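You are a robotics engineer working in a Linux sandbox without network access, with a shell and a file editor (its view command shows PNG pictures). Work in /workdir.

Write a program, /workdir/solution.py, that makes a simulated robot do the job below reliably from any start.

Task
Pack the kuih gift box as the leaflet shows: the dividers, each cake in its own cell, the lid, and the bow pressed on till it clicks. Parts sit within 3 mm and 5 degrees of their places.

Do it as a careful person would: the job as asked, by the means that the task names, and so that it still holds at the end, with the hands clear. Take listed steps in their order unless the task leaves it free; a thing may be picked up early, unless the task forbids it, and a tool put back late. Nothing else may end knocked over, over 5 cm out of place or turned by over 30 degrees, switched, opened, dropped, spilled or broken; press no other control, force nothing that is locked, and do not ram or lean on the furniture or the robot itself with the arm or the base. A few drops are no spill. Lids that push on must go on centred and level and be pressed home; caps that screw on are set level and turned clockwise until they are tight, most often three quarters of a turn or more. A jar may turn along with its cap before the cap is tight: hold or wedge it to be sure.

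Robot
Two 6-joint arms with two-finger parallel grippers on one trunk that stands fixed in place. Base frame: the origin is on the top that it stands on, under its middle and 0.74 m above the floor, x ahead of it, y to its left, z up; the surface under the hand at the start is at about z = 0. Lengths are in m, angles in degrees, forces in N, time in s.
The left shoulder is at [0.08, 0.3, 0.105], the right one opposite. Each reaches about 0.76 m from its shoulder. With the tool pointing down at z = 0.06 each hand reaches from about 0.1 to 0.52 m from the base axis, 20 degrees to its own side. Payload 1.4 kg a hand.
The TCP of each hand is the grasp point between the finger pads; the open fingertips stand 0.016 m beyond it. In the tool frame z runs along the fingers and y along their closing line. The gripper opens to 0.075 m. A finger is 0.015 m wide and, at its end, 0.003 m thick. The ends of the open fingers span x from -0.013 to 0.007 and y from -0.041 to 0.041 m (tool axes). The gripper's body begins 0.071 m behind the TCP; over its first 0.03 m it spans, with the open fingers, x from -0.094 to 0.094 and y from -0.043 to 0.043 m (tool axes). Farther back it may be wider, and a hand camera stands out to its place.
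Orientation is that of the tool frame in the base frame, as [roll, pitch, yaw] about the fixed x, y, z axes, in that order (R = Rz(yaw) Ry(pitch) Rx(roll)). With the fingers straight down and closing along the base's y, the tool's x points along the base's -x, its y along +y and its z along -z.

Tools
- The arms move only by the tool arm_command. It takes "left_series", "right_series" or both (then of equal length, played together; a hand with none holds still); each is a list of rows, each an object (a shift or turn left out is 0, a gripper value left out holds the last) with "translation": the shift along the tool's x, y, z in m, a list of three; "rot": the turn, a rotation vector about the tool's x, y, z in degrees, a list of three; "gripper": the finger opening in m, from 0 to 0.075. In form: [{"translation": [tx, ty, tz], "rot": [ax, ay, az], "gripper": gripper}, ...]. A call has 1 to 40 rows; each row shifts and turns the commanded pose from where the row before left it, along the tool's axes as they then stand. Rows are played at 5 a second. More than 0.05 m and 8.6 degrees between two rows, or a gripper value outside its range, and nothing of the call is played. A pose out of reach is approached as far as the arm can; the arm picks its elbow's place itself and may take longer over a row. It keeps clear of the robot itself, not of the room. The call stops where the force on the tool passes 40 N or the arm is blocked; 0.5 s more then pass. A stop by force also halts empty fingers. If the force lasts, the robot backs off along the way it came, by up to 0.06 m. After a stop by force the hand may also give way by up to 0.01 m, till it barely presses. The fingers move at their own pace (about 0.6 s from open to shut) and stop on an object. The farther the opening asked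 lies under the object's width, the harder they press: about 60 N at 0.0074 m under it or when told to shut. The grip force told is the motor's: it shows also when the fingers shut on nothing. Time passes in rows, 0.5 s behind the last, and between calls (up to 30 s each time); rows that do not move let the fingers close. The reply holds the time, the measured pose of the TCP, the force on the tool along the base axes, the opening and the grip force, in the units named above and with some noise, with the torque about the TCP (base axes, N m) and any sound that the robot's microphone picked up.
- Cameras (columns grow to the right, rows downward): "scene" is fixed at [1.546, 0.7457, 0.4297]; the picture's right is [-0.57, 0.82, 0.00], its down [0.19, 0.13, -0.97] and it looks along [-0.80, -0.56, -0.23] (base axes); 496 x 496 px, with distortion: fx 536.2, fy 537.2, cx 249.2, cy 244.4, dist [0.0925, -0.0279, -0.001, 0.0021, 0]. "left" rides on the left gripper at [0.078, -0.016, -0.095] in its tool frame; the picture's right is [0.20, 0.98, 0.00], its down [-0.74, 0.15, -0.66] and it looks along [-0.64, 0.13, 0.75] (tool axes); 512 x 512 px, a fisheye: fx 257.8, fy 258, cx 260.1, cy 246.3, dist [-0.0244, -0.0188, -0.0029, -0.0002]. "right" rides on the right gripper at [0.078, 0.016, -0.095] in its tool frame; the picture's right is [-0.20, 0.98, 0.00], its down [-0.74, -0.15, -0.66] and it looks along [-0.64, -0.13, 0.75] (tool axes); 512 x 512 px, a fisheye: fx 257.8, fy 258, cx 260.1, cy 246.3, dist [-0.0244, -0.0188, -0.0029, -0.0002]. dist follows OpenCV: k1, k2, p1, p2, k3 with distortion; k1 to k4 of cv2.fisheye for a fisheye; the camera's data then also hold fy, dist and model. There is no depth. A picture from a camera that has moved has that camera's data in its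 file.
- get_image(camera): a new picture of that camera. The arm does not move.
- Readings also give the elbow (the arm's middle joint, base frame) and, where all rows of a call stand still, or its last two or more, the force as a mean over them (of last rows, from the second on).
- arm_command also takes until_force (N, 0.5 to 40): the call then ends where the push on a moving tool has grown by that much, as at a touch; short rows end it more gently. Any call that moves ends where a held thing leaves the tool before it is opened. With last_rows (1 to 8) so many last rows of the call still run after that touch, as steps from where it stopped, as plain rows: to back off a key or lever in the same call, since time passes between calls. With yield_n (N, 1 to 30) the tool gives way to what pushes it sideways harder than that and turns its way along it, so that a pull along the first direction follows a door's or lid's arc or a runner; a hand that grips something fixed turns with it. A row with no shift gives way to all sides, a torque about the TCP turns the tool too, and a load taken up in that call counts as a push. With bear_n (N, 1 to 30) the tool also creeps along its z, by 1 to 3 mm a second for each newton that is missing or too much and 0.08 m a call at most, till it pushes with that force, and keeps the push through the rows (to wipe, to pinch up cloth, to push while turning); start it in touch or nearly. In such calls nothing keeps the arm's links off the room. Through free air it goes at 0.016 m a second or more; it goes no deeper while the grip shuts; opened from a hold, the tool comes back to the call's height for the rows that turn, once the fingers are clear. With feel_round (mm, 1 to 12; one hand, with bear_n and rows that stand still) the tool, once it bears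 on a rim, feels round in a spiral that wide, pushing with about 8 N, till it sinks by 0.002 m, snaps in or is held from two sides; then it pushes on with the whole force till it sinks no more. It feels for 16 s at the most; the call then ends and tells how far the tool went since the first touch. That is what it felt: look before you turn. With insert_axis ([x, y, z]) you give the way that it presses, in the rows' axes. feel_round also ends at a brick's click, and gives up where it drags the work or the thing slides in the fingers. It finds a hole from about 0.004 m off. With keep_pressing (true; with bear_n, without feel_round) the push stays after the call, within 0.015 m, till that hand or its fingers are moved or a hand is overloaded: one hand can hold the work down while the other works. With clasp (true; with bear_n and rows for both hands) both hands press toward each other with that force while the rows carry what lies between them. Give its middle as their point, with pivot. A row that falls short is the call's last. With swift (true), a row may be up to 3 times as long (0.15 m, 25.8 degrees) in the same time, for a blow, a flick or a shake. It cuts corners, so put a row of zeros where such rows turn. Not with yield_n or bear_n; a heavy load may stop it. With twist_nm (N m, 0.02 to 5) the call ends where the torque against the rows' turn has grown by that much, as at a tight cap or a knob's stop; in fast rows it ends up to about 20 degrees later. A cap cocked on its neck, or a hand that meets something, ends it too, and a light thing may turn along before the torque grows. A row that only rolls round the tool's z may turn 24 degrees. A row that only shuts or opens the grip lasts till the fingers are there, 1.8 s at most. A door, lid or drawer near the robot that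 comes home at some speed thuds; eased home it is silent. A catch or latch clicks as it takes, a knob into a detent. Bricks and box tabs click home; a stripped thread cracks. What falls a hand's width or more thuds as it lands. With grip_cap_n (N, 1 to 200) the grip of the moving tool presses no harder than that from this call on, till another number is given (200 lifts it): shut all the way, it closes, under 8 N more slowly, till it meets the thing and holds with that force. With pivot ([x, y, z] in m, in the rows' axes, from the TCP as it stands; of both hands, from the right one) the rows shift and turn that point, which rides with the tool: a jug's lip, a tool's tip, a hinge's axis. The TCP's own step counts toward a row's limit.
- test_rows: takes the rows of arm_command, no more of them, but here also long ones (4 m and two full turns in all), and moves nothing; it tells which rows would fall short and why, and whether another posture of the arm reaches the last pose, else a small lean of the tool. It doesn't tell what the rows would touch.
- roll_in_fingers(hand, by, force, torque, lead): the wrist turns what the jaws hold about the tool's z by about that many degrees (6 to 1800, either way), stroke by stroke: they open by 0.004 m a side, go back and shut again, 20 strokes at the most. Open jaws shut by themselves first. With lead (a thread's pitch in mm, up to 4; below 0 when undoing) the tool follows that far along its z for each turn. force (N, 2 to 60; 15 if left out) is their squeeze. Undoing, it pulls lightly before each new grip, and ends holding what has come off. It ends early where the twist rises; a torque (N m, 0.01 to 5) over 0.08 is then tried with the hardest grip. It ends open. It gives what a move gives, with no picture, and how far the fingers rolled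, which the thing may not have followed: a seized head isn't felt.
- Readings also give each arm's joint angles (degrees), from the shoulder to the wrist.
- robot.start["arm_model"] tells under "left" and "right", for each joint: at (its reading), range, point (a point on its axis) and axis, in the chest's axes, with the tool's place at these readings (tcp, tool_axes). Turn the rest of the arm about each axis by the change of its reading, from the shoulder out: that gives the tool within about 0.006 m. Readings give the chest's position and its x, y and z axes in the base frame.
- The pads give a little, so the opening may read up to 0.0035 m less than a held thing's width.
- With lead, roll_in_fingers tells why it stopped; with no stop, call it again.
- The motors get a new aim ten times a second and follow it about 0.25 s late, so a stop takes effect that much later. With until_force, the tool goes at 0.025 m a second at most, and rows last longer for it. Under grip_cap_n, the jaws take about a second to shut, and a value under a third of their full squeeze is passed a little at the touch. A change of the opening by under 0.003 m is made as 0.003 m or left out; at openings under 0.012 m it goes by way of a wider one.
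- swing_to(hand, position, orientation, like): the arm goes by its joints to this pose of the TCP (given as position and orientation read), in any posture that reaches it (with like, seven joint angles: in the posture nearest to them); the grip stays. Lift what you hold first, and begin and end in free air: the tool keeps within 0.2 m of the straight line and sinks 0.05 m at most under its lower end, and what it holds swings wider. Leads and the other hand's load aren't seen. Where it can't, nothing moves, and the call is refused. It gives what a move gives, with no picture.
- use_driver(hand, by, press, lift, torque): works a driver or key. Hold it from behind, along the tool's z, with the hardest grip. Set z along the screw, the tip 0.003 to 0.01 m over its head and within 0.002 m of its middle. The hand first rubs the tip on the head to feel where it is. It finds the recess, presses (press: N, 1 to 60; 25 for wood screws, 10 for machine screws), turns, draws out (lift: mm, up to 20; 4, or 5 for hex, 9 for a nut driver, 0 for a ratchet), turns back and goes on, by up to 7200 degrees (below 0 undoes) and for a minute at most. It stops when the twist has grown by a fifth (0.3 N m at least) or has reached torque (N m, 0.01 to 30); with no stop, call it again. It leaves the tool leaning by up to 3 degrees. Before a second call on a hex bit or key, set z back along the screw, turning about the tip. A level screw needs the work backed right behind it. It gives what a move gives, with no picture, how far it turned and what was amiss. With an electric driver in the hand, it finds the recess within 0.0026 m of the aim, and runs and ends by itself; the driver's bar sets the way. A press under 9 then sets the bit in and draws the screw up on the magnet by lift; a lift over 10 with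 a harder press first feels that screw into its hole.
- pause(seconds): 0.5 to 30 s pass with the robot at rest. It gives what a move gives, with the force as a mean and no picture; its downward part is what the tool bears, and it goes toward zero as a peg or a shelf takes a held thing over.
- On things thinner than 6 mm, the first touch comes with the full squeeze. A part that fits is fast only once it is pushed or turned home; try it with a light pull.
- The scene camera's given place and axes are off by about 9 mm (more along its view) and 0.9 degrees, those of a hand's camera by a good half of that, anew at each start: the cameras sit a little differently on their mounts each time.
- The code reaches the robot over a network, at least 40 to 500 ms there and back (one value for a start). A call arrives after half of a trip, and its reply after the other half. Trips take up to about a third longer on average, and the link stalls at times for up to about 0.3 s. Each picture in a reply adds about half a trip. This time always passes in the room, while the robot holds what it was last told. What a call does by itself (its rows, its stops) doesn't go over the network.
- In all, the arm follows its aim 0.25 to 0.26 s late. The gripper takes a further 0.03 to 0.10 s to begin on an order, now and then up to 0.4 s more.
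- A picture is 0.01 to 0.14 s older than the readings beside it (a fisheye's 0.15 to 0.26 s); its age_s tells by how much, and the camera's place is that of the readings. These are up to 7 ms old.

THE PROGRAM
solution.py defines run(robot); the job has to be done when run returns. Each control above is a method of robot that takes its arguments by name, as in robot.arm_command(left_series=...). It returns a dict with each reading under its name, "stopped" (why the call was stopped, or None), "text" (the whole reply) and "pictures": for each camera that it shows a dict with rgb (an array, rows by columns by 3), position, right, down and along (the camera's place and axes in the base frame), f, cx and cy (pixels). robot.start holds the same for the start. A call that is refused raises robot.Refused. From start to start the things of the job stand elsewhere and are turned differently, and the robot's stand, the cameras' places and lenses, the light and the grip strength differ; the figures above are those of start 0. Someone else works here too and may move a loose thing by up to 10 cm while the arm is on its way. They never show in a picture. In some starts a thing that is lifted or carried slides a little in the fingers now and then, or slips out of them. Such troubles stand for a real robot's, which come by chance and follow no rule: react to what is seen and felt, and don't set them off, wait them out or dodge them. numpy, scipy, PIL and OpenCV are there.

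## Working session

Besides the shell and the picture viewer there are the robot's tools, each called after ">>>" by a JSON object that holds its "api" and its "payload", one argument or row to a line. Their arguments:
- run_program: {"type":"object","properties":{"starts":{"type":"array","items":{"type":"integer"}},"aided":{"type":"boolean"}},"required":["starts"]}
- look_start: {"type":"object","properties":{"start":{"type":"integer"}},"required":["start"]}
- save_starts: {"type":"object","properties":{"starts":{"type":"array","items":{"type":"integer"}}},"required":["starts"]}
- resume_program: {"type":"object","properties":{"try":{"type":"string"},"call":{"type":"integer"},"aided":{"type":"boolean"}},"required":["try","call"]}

Start 0 reads:
time: 0.0
left_position: [0.3931, 0.296, 0.1141]
left_orientation: [-179.7, -2.1, -180.0]
left_ft_force: [0.2, 0.5, 0.4]
left_torque: [0.01, -0.01, -0.02]
left_width: 0.0749
left_grip_force: 0.0
left_joint angles: [0.4, 25.5, 0.0, 76.1, 80.5, 89.7, 0.4]
left_elbow: [0.194, 0.2991, 0.3431]
right_position: [0.3884, -0.2207, 0.1199]
right_orientation: [-179.9, -1.8, 180.0]
right_ft_force: [-0.2, 0.8, 0.9]
right_torque: [0.03, -0.03, 0.02]
right_width: 0.0749
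right_grip_force: 0.1
right_joint angles: [11.9, 26.3, 0.0, 73.6, 81.9, 89.7, 11.9]
right_elbow: [0.1941, -0.272, 0.3421]
chest position: [-0.0001, 0.0002, 0.105]
chest axes: [[1.0, 0.0, 0.0], [0.0, 1.0, 0.0], [0.0, 0.0, 1.0]]
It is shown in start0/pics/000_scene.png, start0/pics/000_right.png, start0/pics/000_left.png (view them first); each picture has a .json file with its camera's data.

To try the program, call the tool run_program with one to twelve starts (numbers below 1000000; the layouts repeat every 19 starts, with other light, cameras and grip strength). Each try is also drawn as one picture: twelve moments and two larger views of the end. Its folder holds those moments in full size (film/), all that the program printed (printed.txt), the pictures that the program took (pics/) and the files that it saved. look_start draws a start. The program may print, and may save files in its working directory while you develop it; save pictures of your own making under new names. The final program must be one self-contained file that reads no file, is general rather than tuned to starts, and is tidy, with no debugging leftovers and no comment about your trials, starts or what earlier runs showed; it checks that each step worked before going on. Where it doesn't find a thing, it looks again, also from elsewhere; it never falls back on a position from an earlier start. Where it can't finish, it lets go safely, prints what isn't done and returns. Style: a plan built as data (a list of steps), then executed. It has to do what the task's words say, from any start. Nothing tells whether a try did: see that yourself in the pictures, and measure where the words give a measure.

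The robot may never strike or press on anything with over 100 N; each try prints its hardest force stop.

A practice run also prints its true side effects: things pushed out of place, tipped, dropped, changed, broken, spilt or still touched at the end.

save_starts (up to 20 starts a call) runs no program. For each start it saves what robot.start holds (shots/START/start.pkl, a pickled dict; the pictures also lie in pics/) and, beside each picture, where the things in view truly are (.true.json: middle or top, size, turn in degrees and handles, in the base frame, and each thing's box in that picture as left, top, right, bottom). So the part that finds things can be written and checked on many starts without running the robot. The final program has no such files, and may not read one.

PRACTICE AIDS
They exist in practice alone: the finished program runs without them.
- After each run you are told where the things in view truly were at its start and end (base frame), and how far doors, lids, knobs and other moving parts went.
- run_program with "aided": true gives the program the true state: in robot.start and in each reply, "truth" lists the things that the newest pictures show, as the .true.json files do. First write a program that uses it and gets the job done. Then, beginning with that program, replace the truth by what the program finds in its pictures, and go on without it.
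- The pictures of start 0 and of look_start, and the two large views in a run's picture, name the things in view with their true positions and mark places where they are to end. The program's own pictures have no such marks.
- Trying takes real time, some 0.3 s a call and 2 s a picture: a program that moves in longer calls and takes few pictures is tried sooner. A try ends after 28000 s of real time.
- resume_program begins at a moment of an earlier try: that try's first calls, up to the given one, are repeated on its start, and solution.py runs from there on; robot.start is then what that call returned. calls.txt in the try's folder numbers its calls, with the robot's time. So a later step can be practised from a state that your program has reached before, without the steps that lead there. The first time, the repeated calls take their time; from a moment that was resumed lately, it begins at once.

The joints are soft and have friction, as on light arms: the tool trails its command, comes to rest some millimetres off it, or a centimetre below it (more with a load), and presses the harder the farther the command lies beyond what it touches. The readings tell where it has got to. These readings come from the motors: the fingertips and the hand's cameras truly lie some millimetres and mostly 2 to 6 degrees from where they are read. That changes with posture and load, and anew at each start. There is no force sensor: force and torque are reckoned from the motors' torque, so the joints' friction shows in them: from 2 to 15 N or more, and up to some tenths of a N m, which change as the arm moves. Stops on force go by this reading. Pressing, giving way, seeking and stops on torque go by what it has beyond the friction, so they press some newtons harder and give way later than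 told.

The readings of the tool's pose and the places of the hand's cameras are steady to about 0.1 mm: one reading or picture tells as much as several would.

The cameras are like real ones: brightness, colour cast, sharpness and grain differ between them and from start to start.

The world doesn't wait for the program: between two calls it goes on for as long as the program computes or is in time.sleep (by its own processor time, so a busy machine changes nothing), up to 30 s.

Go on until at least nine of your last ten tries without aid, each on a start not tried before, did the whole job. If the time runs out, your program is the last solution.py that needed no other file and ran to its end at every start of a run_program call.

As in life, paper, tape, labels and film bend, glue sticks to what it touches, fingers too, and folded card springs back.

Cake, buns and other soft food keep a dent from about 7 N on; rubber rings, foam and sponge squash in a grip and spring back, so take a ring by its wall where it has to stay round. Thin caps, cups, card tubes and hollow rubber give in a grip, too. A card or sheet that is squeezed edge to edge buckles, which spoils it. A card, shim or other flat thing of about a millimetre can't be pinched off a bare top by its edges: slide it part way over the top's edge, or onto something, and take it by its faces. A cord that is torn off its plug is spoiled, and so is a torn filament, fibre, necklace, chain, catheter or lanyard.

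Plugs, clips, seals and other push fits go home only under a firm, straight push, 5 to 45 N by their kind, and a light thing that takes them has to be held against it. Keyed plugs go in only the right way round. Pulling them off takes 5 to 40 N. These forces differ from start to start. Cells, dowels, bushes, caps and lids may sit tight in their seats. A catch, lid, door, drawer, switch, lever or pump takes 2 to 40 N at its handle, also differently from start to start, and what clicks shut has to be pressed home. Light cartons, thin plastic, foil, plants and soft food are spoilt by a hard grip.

```bash
cd /workdir; ls -laR . | head -50; cat start0/pics/*.json; nproc; free -g; python3 -V; pip list 2>/dev/null
```

```text
.:
total 16
drwxr-xr-x  4 agent agent 4096 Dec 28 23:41 .
drwxr-xr-x 22 root  root  4096 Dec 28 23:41 ..
drwxr-xr-x  2 agent agent 4096 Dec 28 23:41 pics
drwxr-xr-x  3 agent agent 4096 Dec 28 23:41 start0

./pics:
total 8
drwxr-xr-x 2 agent agent 4096 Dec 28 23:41 .
drwxr-xr-x 4 agent agent 4096 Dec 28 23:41 ..

./start0:
total 12
drwxr-xr-x 3 agent agent 4096 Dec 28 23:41 .
drwxr-xr-x 4 agent agent 4096 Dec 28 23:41 ..
drwxr-xr-x 2 agent agent 4096 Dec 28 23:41 pics

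./start0/pics:
total 1040
drwxr-xr-x 2 agent agent   4096 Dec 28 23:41 .
drwxr-xr-x 3 agent agent   4096 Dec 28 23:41 ..
-rw-r--r-- 1 agent agent    276 Jan  1  1970 000_left.json
-rw-r--r-- 1 agent agent 328673 Jan  1  1970 000_left.png
-rw-r--r-- 1 agent agent    278 Jan  1  1970 000_right.json
-rw-r--r-- 1 agent agent 341318 Jan  1  1970 000_right.png
-rw-r--r-- 1 agent agent    275 Jan  1  1970 000_scene.json
-rw-r--r-- 1 agent agent 365013 Jan  1  1970 000_scene.png
{"position": [0.3188, 0.2798, 0.2123], "right": [-0.2032, 0.9792, 0.001], "down": [0.7623, 0.1575, 0.6277], "along": [0.6145, 0.1283, -0.7784], "f": 257.8, "cx": 260.1, "cy": 246.3, "fy": 258.0, "dist": [-0.0244, -0.0188, -0.0029, -0.0002], "model": "fisheye", "age_s": 0.208}{"position": [0.3134, -0.2036, 0.2177], "right": [0.2032, 0.9791, -0.0092], "down": [0.7588, -0.1515, 0.6335], "along": [0.6188, -0.1356, -0.7737], "f": 257.8, "cx": 260.1, "cy": 246.3, "fy": 258.0, "dist": [-0.0244, -0.0188, -0.0029, -0.0002], "model": "fisheye", "age_s": 0.2}{"position": [1.546, 0.7457, 0.4297], "right": [-0.5742, 0.8187, 0.0], "down": [0.1852, 0.1299, -0.9741], "along": [-0.7975, -0.5593, -0.2262], "f": 536.2, "cx": 249.2, "cy": 244.4, "fy": 537.2, "dist": [0.0925, -0.0279, -0.001, 0.0021, 0], "model": "radial", "age_s": 0.069}2
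               total        used        free      shared  buff/cache   available
Mem:               3           0           3           0           0           3
Swap:              0           0           0
Python 3.13.15
```

View /workdir/start0/pics/000_scene.png

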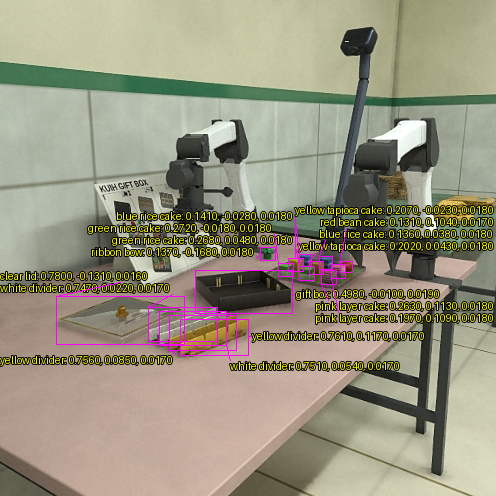

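View /workdir/start0/pics/000_right.png

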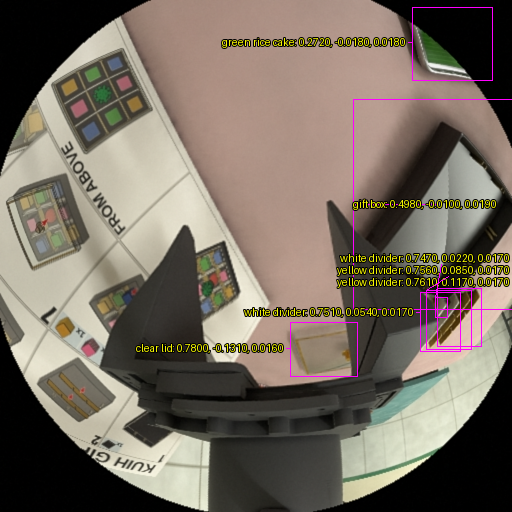

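View /workdir/start0/pics/000_left.png

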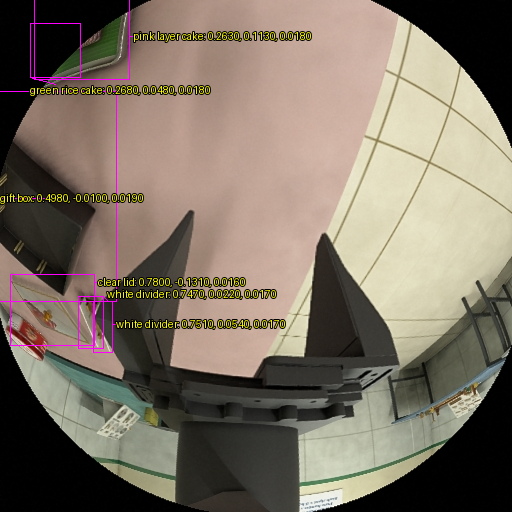

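>>> {"api": "save_starts", "payload": {
  "starts": [0,1,2,3,4,5,6,7,8,9,10,11,12,13,14,15,16,17,18]
}}

```text
shots/0: start.pkl, pics/000_scene.true.json, pics/000_right.true.json, pics/000_left.true.json
shots/1: start.pkl, pics/000_scene.true.json, pics/000_right.true.json, pics/000_left.true.json
shots/2: start.pkl, pics/000_scene.true.json, pics/000_right.true.json, pics/000_left.true.json
shots/3: start.pkl, pics/000_scene.true.json, pics/000_right.true.json, pics/000_left.true.json
shots/4: start.pkl, pics/000_scene.true.json, pics/000_right.true.json, pics/000_left.true.json
shots/5: start.pkl, pics/000_scene.true.json, pics/000_right.true.json, pics/000_left.true.json
shots/6: start.pkl, pics/000_scene.true.json, pics/000_right.true.json, pics/000_left.true.json
shots/7: start.pkl, pics/000_scene.true.json, pics/000_right.true.json, pics/000_left.true.json
shots/8: start.pkl, pics/000_scene.true.json, pics/000_right.true.json, pics/000_left.true.json
shots/9: start.pkl, pics/000_scene.true.json, pics/000_right.true.json, pics/000_left.true.json
shots/10: start.pkl, pics/000_scene.true.json, pics/000_right.true.json, pics/000_left.true.json
shots/11: start.pkl, pics/000_scene.true.json, pics/000_right.true.json, pics/000_left.true.json
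shots/12: start.pkl, pics/000_scene.true.json, pics/000_right.true.json, pics/000_left.true.json
shots/13: start.pkl, pics/000_scene.true.json, pics/000_right.true.json, pics/000_left.true.json
shots/14: start.pkl, pics/000_scene.true.json, pics/000_right.true.json, pics/000_left.true.json
shots/15: start.pkl, pics/000_scene.true.json, pics/000_right.true.json, pics/000_left.true.json
shots/16: start.pkl, pics/000_scene.true.json, pics/000_right.true.json, pics/000_left.true.json
shots/17: start.pkl, pics/000_scene.true.json, pics/000_right.true.json, pics/000_left.true.json
shots/18: start.pkl, pics/000_scene.true.json, pics/000_right.true.json, pics/000_left.true.json
```

>>> {"api": "look_start", "payload": {
  "start": 1
}}

```text
time: 0.0
left_position: [0.3982, 0.2964, 0.1242]
left_orientation: [-179.6, -1.0, 180.0]
left_ft_force: [-0.3, -0.4, 0.3]
left_torque: [-0.04, -0.03, 0.0]
left_width: 0.075
left_grip_force: 0.0
left_joint angles: [0.4, 25.8, 0.0, 73.1, 82.1, 89.6, 0.3]
left_elbow: [0.1949, 0.299, 0.343]
right_position: [0.3067, -0.2968, 0.1252]
right_orientation: [179.7, -1.3, 179.9]
right_ft_force: [-0.8, 0.0, 0.7]
right_torque: [0.02, -0.02, 0.0]
right_width: 0.075
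right_grip_force: 0.1
right_joint angles: [0.4, 5.2, 0.0, 99.4, 76.7, 89.7, 0.5]
right_elbow: [0.104, -0.2998, 0.3682]
chest position: [-0.0002, -0.0, 0.1051]
chest axes: [[1.0, 0.0, 0.0], [0.0, 1.0, 0.0], [0.0, 0.0, 1.0]]
pictures: runs/002_start1/pics/000_scene.png, runs/002_start1/pics/000_right.png, runs/002_start1/pics/000_left.png
```

```bash
cd /workdir; ls -R shots/0 runs; cat shots/0/pics/000_scene.true.json; echo; python3 -c "
import pickle
d=pickle.load(open('shots/0/start.pkl','rb'))
for k,v in d.items():
    if k!='pictures': print(k,repr(v))
for k,v in d['pictures'].items(): print(k,{a:(b if a!='rgb' else b.shape) for a,b in v.items()})
import numpy,scipy,cv2,PIL
print(numpy.__version__,scipy.__version__,cv2.__version__,PIL.__version__)
"
```

```text
runs:
002_start1

runs/002_start1:
pics

runs/002_start1/pics:
000_left.json
000_left.png
000_right.json
000_right.png
000_scene.json
000_scene.png

shots/0:
pics
start.pkl

shots/0/pics:
000_left.json
000_left.png
000_left.true.json
000_right.json
000_right.png
000_right.true.json
000_scene.json
000_scene.png
000_scene.true.json
{"time_s": 0.0, "things": [{"name": "gift box", "centre": [0.498, -0.01, 0.019], "size": [0.186, 0.186, 0.038], "yaw": 57.0, "tilt": 0, "foot_top_z": [0.0, 0.038], "box": [195, 270, 292, 313]}, {"name": "yellow divider", "centre": [0.761, 0.117, 0.017], "size": [0.179, 0.003, 0.022], "yaw": 171.0, "tilt": 0, "foot_top_z": [0.006, 0.028], "box": [180, 319, 248, 355]}, {"name": "yellow divider", "centre": [0.756, 0.085, 0.017], "size": [0.179, 0.003, 0.022], "yaw": 171.0, "tilt": 0, "foot_top_z": [0.006, 0.028], "box": [169, 315, 236, 350]}, {"name": "white divider", "centre": [0.751, 0.054, 0.017], "size": [0.179, 0.003, 0.022], "yaw": 171.0, "tilt": 0, "foot_top_z": [0.006, 0.028], "box":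 [159, 311, 226, 345]}, {"name": "white divider", "centre": [0.747, 0.022, 0.017], "size": [0.179, 0.003, 0.022], "yaw": 171.0, "tilt": 0, "foot_top_z": [0.006, 0.028], "box": [148, 307, 217, 341]}, {"name": "yellow tapioca cake", "centre": [0.202, 0.043, 0.018], "size": [0.032, 0.032, 0.028], "yaw": 179.0, "tilt": 0, "foot_top_z": [0.004, 0.032], "box": [309, 261, 323, 274]}, {"name": "pink layer cake", "centre": [0.263, 0.113, 0.018], "size": [0.032, 0.032, 0.028], "yaw": -174.0, "tilt": 0, "foot_top_z": [0.004, 0.032], "box": [321, 270, 336, 284]}, {"name": "blue rice cake", "centre": [0.136, 0.038, 0.018], "size": [0.032, 0.032, 0.028], "yaw": -178.0, "tilt": 0, "foot_top_z": [0.004, 0.032], "box": [319, 256, 332, 269]}, {"name": "green rice cake", "centre": [0.268, 0.048, 0.018], "size": [0.032, 0.032, 0.028], "yaw": -171.0, "tilt": 0, "foot_top_z": [0.004, 0.032], "box": [299, 266, 314, 280]}, {"name": "red bean cake", "centre": [0.131, 0.104, 0.017], "size": [0.035, 0.035, 0.026], "yaw": -175.0, "tilt": 0, "foot_top_z": [0.004, 0.03], "box": [340, 261, 352, 272]}, {"name": "green rice cake", "centre": [0.272, -0.018, 0.018], "size": [0.032, 0.032, 0.028], "yaw": -179.0, "tilt": 0, "foot_top_z": [0.004, 0.032], "box": [278, 263, 293, 276]}, {"name": "blue rice cake", "centre": [0.141, -0.028, 0.018], "size": [0.032, 0.032, 0.028], "yaw": -172.0, "tilt": 0, "foot_top_z": [0.004, 0.032], "box": [299, 254, 311, 266]}, {"name": "pink layer cake", "centre": [0.197, 0.109, 0.018], "size": [0.032, 0.032, 0.028], "yaw": -176.0, "tilt": 0, "foot_top_z": [0.004, 0.032], "box": [331, 264, 345, 278]}, {"name": "yellow tapioca cake", "centre": [0.207, -0.023, 0.018], "size": [0.032, 0.032, 0.028], "yaw": -180.0, "tilt": 0, "foot_top_z": [0.004, 0.032], "box": [288, 258, 303, 271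]}, {"name": "clear lid", "centre": [0.78, -0.131, 0.016], "size": [0.194, 0.194, 0.032], "yaw": -177.0, "tilt": 0, "foot_top_z": [0.0, 0.032], "box": [56, 296, 184, 344]}, {"name": "ribbon bow", "centre": [0.137, -0.168, 0.018], "size": [0.046, 0.046, 0.036], "yaw": -165.0, "tilt": 0, "foot_top_z": [0.0, 0.036], "box": [260, 247, 275, 260]}]}
stopped None
text 'time: 0.0\nleft_position: [0.3931, 0.296, 0.1141]\nleft_orientation: [-179.7, -2.1, -180.0]\nleft_ft_force: [0.2, 0.5, 0.4]\nleft_torque: [0.01, -0.01, -0.02]\nleft_width: 0.0749\nleft_grip_force: 0.0\nleft_joint angles: [0.4, 25.5, 0.0, 76.1, 80.5, 89.7, 0.4]\nleft_elbow: [0.194, 0.2991, 0.3431]\nright_position: [0.3884, -0.2207, 0.1199]\nright_orientation: [-179.9, -1.8, 180.0]\nright_ft_force: [-0.2, 0.8, 0.9]\nright_torque: [0.03, -0.03, 0.02]\nright_width: 0.0749\nright_grip_force: 0.1\nright_joint angles: [11.9, 26.3, 0.0, 73.6, 81.9, 89.7, 11.9]\nright_elbow: [0.1941, -0.272, 0.3421]\nchest position: [-0.0001, 0.0002, 0.105]\nchest axes: [[1.0, 0.0, 0.0], [0.0, 1.0, 0.0], [0.0, 0.0, 1.0]]'
time 0.0
left_position [0.3931, 0.296, 0.1141]
left_orientation [-179.7, -2.1, -180.0]
left_ft_force [0.2, 0.5, 0.4]
left_torque [0.01, -0.01, -0.02]
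left_width 0.0749
left_grip_force 0.0
left_joint angles [0.4, 25.5, 0.0, 76.1, 80.5, 89.7, 0.4]
left_elbow [0.194, 0.2991, 0.3431]
right_position [0.3884, -0.2207, 0.1199]
right_orientation [-179.9, -1.8, 180.0]
right_ft_force [-0.2, 0.8, 0.9]
right_torque [0.03, -0.03, 0.02]
right_width 0.0749
right_grip_force 0.1
right_joint angles [11.9, 26.3, 0.0, 73.6, 81.9, 89.7, 11.9]
right_elbow [0.1941, -0.272, 0.3421]
chest position [-0.0001, 0.0002, 0.105]
chest axes [[1.0, 0.0, 0.0], [0.0, 1.0, 0.0], [0.0, 0.0, 1.0]]
arm_model {'left': {'at': [0.42, 25.54, 0.0, 76.1, 80.49, 89.66, 0.44], 'range': [[-148.0, 173.0], [-88.0, 118.0], [0.0, 0.0], [2.0, 175.0], [-88.0, 88.0], [2.0, 178.0], [-118.0, 118.0]], 'point': [[0.06, 0.3, -0.0409], [0.08, 0.2998, 0.0], [0.08, 0.2998, 0.0], [0.1938, 0.299, 0.2382], [0.4459, 0.2972, 0.2476], [0.4826, 0.2969, 0.1721], [0.4418, 0.297, 0.1383]], 'axis': [[0.0, 0.0, -1.0], [0.0073, 1.0, 0.0], [0.0, 0.0, 0.0], [0.0073, 1.0, 0.0], [0.0073, 1.0, 0.0], [0.9993, -0.0073, -0.0373], [0.0373, 0.0057, 0.9993]], 'slides': [False, False, False, False, False, False, False], 'tcp': [0.393, 0.2962, 0.0091], 'tool_axes': [[-0.9993, -0.0005, 0.0373], [-0.0007, 1.0, -0.0057], [-0.0373, -0.0057, -0.9993]]}, 'right': {'at': [11.91, 26.27, 0.0, 73.63, 81.92, 89.73, 11.91], 'range': [[-148.0, 173.0], [-88.0, 118.0], [0.0, 0.0], [2.0, 175.0], [-88.0, 88.0], [2.0, 178.0], [-118.0, 118.0]], 'point': [[0.06, -0.3, -0.0409], [0.0796, -0.2958, 0.0], [0.0796, -0.2958, 0.0], [0.1939, -0.2717, 0.2368], [0.4401, -0.2198, 0.2538], [0.4765, -0.2122, 0.1785], [0.4367, -0.2204, 0.1445]], 'axis': [[0.0, 0.0, 1.0], [-0.2063, 0.9785, 0.0], [0.0, 0.0, 0.0], [-0.2063, 0.9785, 0.0], [-0.2063, 0.9785, 0.0], [-0.978, -0.2062, 0.0318], [-0.0321, -0.002, -0.9995]], 'slides': [False, False, False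, False, False, False, False], 'tcp': [0.3885, -0.2207, 0.015], 'tool_axes': [[-0.9995, 0.0002, 0.0321], [0.0001, 1.0, -0.002], [-0.0321, -0.002, -0.9995]]}}
scene {'position': array([1.546 , 0.7457, 0.4297]), 'right': array([-0.5742,  0.8187,  0.    ]), 'down': array([ 0.1852,  0.1299, -0.9741]), 'along': array([-0.7975, -0.5593, -0.2262]), 'f': 536.2, 'cx': 249.2, 'cy': 244.4, 'fy': 537.2, 'dist': array([ 0.0925, -0.0279, -0.001 ,  0.0021,  0.    ]), 'model': 'radial', 'age_s': 0.069, 'rgb': (496, 496, 3)}
right {'position': array([ 0.3134, -0.2036,  0.2177]), 'right': array([ 0.2032,  0.9791, -0.0092]), 'down': array([ 0.7588, -0.1515,  0.6335]), 'along': array([ 0.6188, -0.1356, -0.7737]), 'f': 257.8, 'cx': 260.1, 'cy': 246.3, 'fy': 258.0, 'dist': array([-0.0244, -0.0188, -0.0029, -0.0002]), 'model': 'fisheye', 'age_s': 0.2, 'rgb': (512, 512, 3)}
left {'position': array([0.3188, 0.2798, 0.2123]), 'right': array([-0.2032,  0.9792,  0.001 ]), 'down': array([0.7623, 0.1575, 0.6277]), 'along': array([ 0.6145,  0.1283, -0.7784]), 'f': 257.8, 'cx': 260.1, 'cy': 246.3, 'fy': 258.0, 'dist': array([-0.0244, -0.0188, -0.0029, -0.0002]), 'model': 'fisheye', 'age_s': 0.208, 'rgb': (512, 512, 3)}
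2.3.5 1.16.1 4.12.0 12.3.0
```

View /workdir/runs/002_start1/pics/000_scene.png

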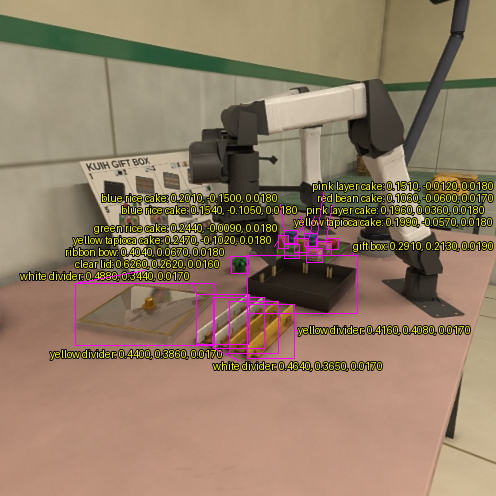

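```bash
cd /workdir; mkdir -p dev; cat > dev/layouts.py <<'E'
import json,pickle,numpy as np,cv2
for s in range(19):
    d=pickle.load(open(f'shots/{s}/start.pkl','rb'))
    T={}
    t=json.load(open(f'shots/{s}/pics/000_scene.true.json'))['things']
    print('==',s,'cam',d['pictures']['scene']['position'],d['pictures']['scene']['f'],d['pictures']['scene']['rgb'].shape,'L',d['left_position'],'R',d['right_position'], len(t))
    for x in t:
        print('   ',x['name'],x['centre'],x['size'],x['yaw'],x['tilt'], {k:v for k,v in x.items() if k not in('name','centre','size','yaw','tilt','box','foot_top_z')} or '')
E
python3 dev/layouts.py | head -130
python3 - <<'E'
import cv2,numpy as np
ims=[cv2.resize(cv2.imread(f'/workdir/shots/{s}/pics/000_scene.png'),(496,496)) for s in range(19)]
ims.append(ims[0]*0)
for k in range(0,20,6):
    a=(ims+[ims[-1]]*5)[k:k+6]
    cv2.imwrite(f'/workdir/dev/m{k}.png',np.vstack([np.hstack(a[:3]),np.hstack(a[3:])]))
E
```

```text
== 0 cam [1.546  0.7457 0.4297] 536.2 (496, 496, 3) L [0.3931, 0.296, 0.1141] R [0.3884, -0.2207, 0.1199] 16
    gift box [0.498, -0.01, 0.019] [0.186, 0.186, 0.038] 57.0 0 
    yellow divider [0.761, 0.117, 0.017] [0.179, 0.003, 0.022] 171.0 0 
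    yellow divider [0.756, 0.085, 0.017] [0.179, 0.003, 0.022] 171.0 0 
    white divider [0.751, 0.054, 0.017] [0.179, 0.003, 0.022] 171.0 0 
    white divider [0.747, 0.022, 0.017] [0.179, 0.003, 0.022] 171.0 0 
    yellow tapioca cake [0.202, 0.043, 0.018] [0.032, 0.032, 0.028] 179.0 0 
    pink layer cake [0.263, 0.113, 0.018] [0.032, 0.032, 0.028] -174.0 0 
    blue rice cake [0.136, 0.038, 0.018] [0.032, 0.032, 0.028] -178.0 0 
    green rice cake [0.268, 0.048, 0.018] [0.032, 0.032, 0.028] -171.0 0 
    red bean cake [0.131, 0.104, 0.017] [0.035, 0.035, 0.026] -175.0 0 
    green rice cake [0.272, -0.018, 0.018] [0.032, 0.032, 0.028] -179.0 0 
    blue rice cake [0.141, -0.028, 0.018] [0.032, 0.032, 0.028] -172.0 0 
    pink layer cake [0.197, 0.109, 0.018] [0.032, 0.032, 0.028] -176.0 0 
    yellow tapioca cake [0.207, -0.023, 0.018] [0.032, 0.032, 0.028] -180.0 0 
    clear lid [0.78, -0.131, 0.016] [0.194, 0.194, 0.032] -177.0 0 
    ribbon bow [0.137, -0.168, 0.018] [0.046, 0.046, 0.036] -165.0 0 
== 1 cam [0.6067 1.0503 0.3798] 428.3 (496, 496, 3) L [0.3982, 0.2964, 0.1242] R [0.3067, -0.2968, 0.1252] 16
    gift box [0.291, 0.213, 0.019] [0.186, 0.186, 0.038] -133.0 0 
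    yellow divider [0.416, 0.408, 0.017] [0.179, 0.003, 0.022] -132.0 0 
    yellow divider [0.44, 0.386, 0.017] [0.179, 0.003, 0.022] -132.0 0 
    white divider [0.464, 0.365, 0.017] [0.179, 0.003, 0.022] -132.0 0 
    white divider [0.488, 0.344, 0.017] [0.179, 0.003, 0.022] -132.0 0 
    yellow tapioca cake [0.199, -0.057, 0.018] [0.032, 0.032, 0.028] -138.0 0 
    pink layer cake [0.196, 0.036, 0.018] [0.032, 0.032, 0.028] -131.0 0 
    blue rice cake [0.154, -0.105, 0.018] [0.032, 0.032, 0.028] -135.0 0 
    green rice cake [0.244, -0.009, 0.018] [0.032, 0.032, 0.028] -128.0 0 
    red bean cake [0.106, -0.06, 0.017] [0.035, 0.035, 0.026] -132.0 0 
    green rice cake [0.292, -0.054, 0.018] [0.032, 0.032, 0.028] -136.0 0 
    blue rice cake [0.201, -0.15, 0.018] [0.032, 0.032, 0.028] -129.0 0 
    pink layer cake [0.151, -0.012, 0.018] [0.032, 0.032, 0.028] -133.0 0 
    yellow tapioca cake [0.247, -0.102, 0.018] [0.032, 0.032, 0.028] -137.0 0 
    clear lid [0.626, 0.262, 0.016] [0.194, 0.194, 0.032] -121.0 0 
    ribbon bow [0.404, 0.067, 0.018] [0.046, 0.046, 0.036] -86.0 0 
== 2 cam [ 0.7495 -1.0958  0.3828] 397.8 (496, 496, 3) L [0.3975, 0.2961, 0.1128] R [0.1886, -0.6298, 0.1184] 16
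    gift box [0.315, -0.266, 0.019] [0.186, 0.186, 0.038] -40.0 0 
    yellow divider [0.115, -0.179, 0.017] [0.179, 0.003, 0.022] -11.0 0 
    yellow divider [0.121, -0.148, 0.017] [0.179, 0.003, 0.022] -11.0 0 
    white divider [0.127, -0.117, 0.017] [0.179, 0.003, 0.022] -11.0 0 
    white divider [0.133, -0.085, 0.017] [0.179, 0.003, 0.022] -11.0 0 
    yellow tapioca cake [0.552, -0.418, 0.018] [0.032, 0.032, 0.028] -82.0 0 
    pink layer cake [0.473, -0.369, 0.018] [0.032, 0.032, 0.028] -75.0 0 
    blue rice cake [0.567, -0.482, 0.018] [0.032, 0.032, 0.028] -79.0 0 
    green rice cake [0.537, -0.354, 0.018] [0.032, 0.032, 0.028] -72.0 0 
    red bean cake [0.503, -0.497, 0.017] [0.035, 0.035, 0.026] -76.0 0 
    green rice cake [0.601, -0.339, 0.018] [0.032, 0.032, 0.028] -80.0 0 
    blue rice cake [0.632, -0.467, 0.018] [0.032, 0.032, 0.028] -73.0 0 
    pink layer cake [0.488, -0.433, 0.018] [0.032, 0.032, 0.028] -77.0 0 
    yellow tapioca cake [0.617, -0.403, 0.018] [0.032, 0.032, 0.028] -81.0 0 
    clear lid [0.317, 0.087, 0.016] [0.194, 0.194, 0.032] 71.0 0 
    ribbon bow [0.456, -0.083, 0.018] [0.046, 0.046, 0.036] 63.0 0 
== 3 cam [2.0367 0.6079 0.7843] 662.7 (496, 496, 3) L [0.3986, 0.2965, 0.114] R [0.3893, -0.2198, 0.1205] 16
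    gift box [0.501, 0.19, 0.019] [0.186, 0.186, 0.038] 25.0 0 
    yellow divider [0.781, 0.166, 0.017] [0.179, 0.003, 0.022] 157.0 0 
    yellow divider [0.769, 0.137, 0.017] [0.179, 0.003, 0.022] 157.0 0 
    white divider [0.756, 0.108, 0.017] [0.179, 0.003, 0.022] 157.0 0 
    white divider [0.744, 0.078, 0.017] [0.179, 0.003, 0.022] 157.0 0 
    yellow tapioca cake [0.206, -0.059, 0.018] [0.032, 0.032, 0.028] 162.0 0 
    pink layer cake [0.285, -0.009, 0.018] [0.032, 0.032, 0.028] 169.0 0 
    blue rice cake [0.142, -0.045, 0.018] [0.032, 0.032, 0.028] 165.0 0 
    green rice cake [0.271, -0.074, 0.018] [0.032, 0.032, 0.028] 172.0 0 
    red bean cake [0.156, 0.02, 0.017] [0.035, 0.035, 0.026] 168.0 0 
    green rice cake [0.256, -0.138, 0.018] [0.032, 0.032, 0.028] 164.0 0 
    blue rice cake [0.127, -0.109, 0.018] [0.032, 0.032, 0.028] 171.0 0 
    pink layer cake [0.221, 0.005, 0.018] [0.032, 0.032, 0.028] 167.0 0 
    yellow tapioca cake [0.192, -0.123, 0.018] [0.032, 0.032, 0.028] 163.0 0 
    clear lid [0.763, -0.149, 0.016] [0.194, 0.194, 0.032] 166.0 0 
    ribbon bow [0.555, -0.15, 0.018] [0.046, 0.046, 0.036] 71.0 0 
== 4 cam [1.6958 0.5078 0.5314] 568.0 (496, 496, 3) L [0.3965, 0.2964, 0.1149] R [0.3857, -0.221, 0.1217] 16
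    gift box [0.51, 0.034, 0.019] [0.186, 0.186, 0.038] -16.0 0 
    yellow divider [0.769, 0.122, 0.017] [0.179, 0.003, 0.022] 162.0 0 
    yellow divider [0.759, 0.092, 0.017] [0.179, 0.003, 0.022] 162.0 0 
    white divider [0.75, 0.061, 0.017] [0.179, 0.003, 0.022] 162.0 0 
    white divider [0.74, 0.031, 0.017] [0.179, 0.003, 0.022] 162.0 0 
    yellow tapioca cake [0.218, 0.068, 0.018] [0.032, 0.032, 0.028] 175.0 0 
    pink layer cake [0.284, 0.134, 0.018] [0.032, 0.032, 0.028] -178.0 0 
    blue rice cake [0.152, 0.067, 0.018] [0.032, 0.032, 0.028] 178.0 0 
    green rice cake [0.284, 0.068, 0.018] [0.032, 0.032, 0.028] -175.0 0 
    red bean cake [0.152, 0.133, 0.017] [0.035, 0.035, 0.026] -179.0 0 
    green rice cake [0.285, 0.002, 0.018] [0.032, 0.032, 0.028] 177.0 0 
    blue rice cake [0.153, 0.001, 0.018] [0.032, 0.032, 0.028] -176.0 0 
    pink layer cake [0.218, 0.134, 0.018] [0.032, 0.032, 0.028] -180.0 0 
    yellow tapioca cake [0.219, 0.002, 0.018] [0.032, 0.032, 0.028] 176.0 0 
    clear lid [0.793, -0.146, 0.016] [0.194, 0.194, 0.032] -80.0 0 
    ribbon bow [0.292, -0.202, 0.018] [0.046, 0.046, 0.036] 3.0 0 
== 5 cam [1.4934 0.7863 0.4552] 541.8 (496, 496, 3) L [0.3981, 0.2967, 0.1124] R [0.3976, -0.2967, 0.1193] 16
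    gift box [0.453, 0.124, 0.019] [0.186, 0.186, 0.038] 80.0 0 
    yellow divider [0.716, 0.062, 0.017] [0.179, 0.003, 0.022] 167.0 0 
    yellow divider [0.708, 0.031, 0.017] [0.179, 0.003, 0.022] 167.0 0 
    white divider [0.701, 0.0, 0.017] [0.179, 0.003, 0.022] 167.0 0 
    white divider [0.693, -0.032, 0.017] [0.179, 0.003, 0.022] 167.0 0 
    yellow tapioca cake [0.177, 0.004, 0.018] [0.032, 0.032, 0.028] 174.0 0 
    pink layer cake [0.245, 0.068, 0.018] [0.032, 0.032, 0.028] -179.0 0 
    blue rice cake [0.111, 0.005, 0.018] [0.032, 0.032, 0.028] 177.0 0 
    green rice cake [0.243, 0.002, 0.018] [0.032, 0.032, 0.028] -176.0 0 
    red bean cake [0.113, 0.071, 0.017] [0.035, 0.035, 0.026] 180.0 0 
    green rice cake [0.241, -0.064, 0.018] [0.032, 0.032, 0.028] 176.0 0 
    blue rice cake [0.109, -0.061, 0.018] [0.032, 0.032, 0.028] -177.0 0 
    pink layer cake [0.179, 0.07, 0.018] [0.032, 0.032, 0.028] 179.0 0 
    yellow tapioca cake [0.175, -0.062, 0.018] [0.032, 0.032, 0.028] 175.0 0 
    clear lid [0.705, -0.203, 0.016] [0.194, 0.194, 0.032] 168.0 0 
    ribbon bow [0.242, -0.168, 0.018] [0.046, 0.046, 0.036] 123.0 0 
== 6 cam [1.4136 0.3877 0.4618] 390.9 (496, 496, 3) L [0.3984, 0.2961, 0.1243] R [0.3, -0.2427, 0.1256] 16
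    gift box [0.563, -0.124, 0.019] [0.186, 0.186, 0.038] -177.0 0 
    yellow divider [0.692, 0.124, 0.017] [0.179, 0.003, 0.022] 172.0 0 
    yellow divider [0.688, 0.093, 0.017] [0.179, 0.003, 0.022] 172.0 0 
    white divider [0.683, 0.061, 0.017] [0.179, 0.003, 0.022] 172.0 0 
    white divider [0.678, 0.029, 0.017] [0.179, 0.003, 0.022] 172.0 0 
    yellow tapioca cake [0.261, 0.004, 0.018] [0.032, 0.032, 0.028] 160.0 0 
    pink layer cake [0.341, 0.051, 0.018] [0.032, 0.032, 0.028] 167.0 0 
    blue rice cake [0.197, 0.021, 0.018] [0.032, 0.032, 0.028] 163.0 0 
    green rice cake [0.324, -0.013, 0.018] [0.032, 0.032, 0.028] 170.0 0 
    red bean cake [0.214, 0.085, 0.017] [0.035, 0.035, 0.026] 166.0 0 
    green rice cake [0.307, -0.077, 0.018] [0.032, 0.032, 0.028] 162.0 0 
    blue rice cake [0.18, -0.043, 0.018] [0.032, 0.032, 0.028] 169.0 0 
    pink layer cake [0.278, 0.068, 0.018] [0.032, 0.032, 0.028] 165.0 0 
    yellow tapioca cake [0.244, -0.06, 0.018] [0.032, 0.032, 0.028] 161.0 0 
    clear lid [0.818, -0.207, 0.016] [0.194, 0.194, 0.032] -146.0 0 
    ribbon bow [0.4, -0.191, 0.018] [0.046, 0.046, 0.036] -79.0 0 
== 7 cam [-0.7402 -0.3517  0.5292] 662.7 (496, 496, 3) L [0.3941, 0.2967, 0.1233] R [0.3071, -0.2972, 0.1252] 16
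    gift box [0.341, 0.253, 0.019] [0.186, 0.186, 0.038] -55.0 0 
    yellow divider [0.498, 0.481, 0.017] [0.179, 0.003, 0.022] -157.0 0 
    yellow divider [0.51, 0.451, 0.017] [0.179, 0.003, 0.022] -157.0 0 
    white divider [0.523, 0.422, 0.017] [0.179, 0.003, 0.022] -157.0 0 
    white divider [0.535, 0.392, 0.017] [0.179, 0.003, 0.022] -157.0 0 
    yellow tapioca cake [0.248, -0.094, 0.018] [0.032, 0.032, 0.028] -162.0 0 
    pink layer cake [0.283, -0.008, 0.018] [0.032, 0.032, 0.028] -155.0 0 
    blue rice cake [0.188, -0.12, 0.018] [0.032, 0.032, 0.028] -159.0 0 
    green rice cake [0.309, -0.068, 0.018] [0.032, 0.032, 0.028] -152.0 0 
    red bean cake [0.162, -0.06, 0.017] [0.035, 0.035, 0.026] -156.0 0 
```

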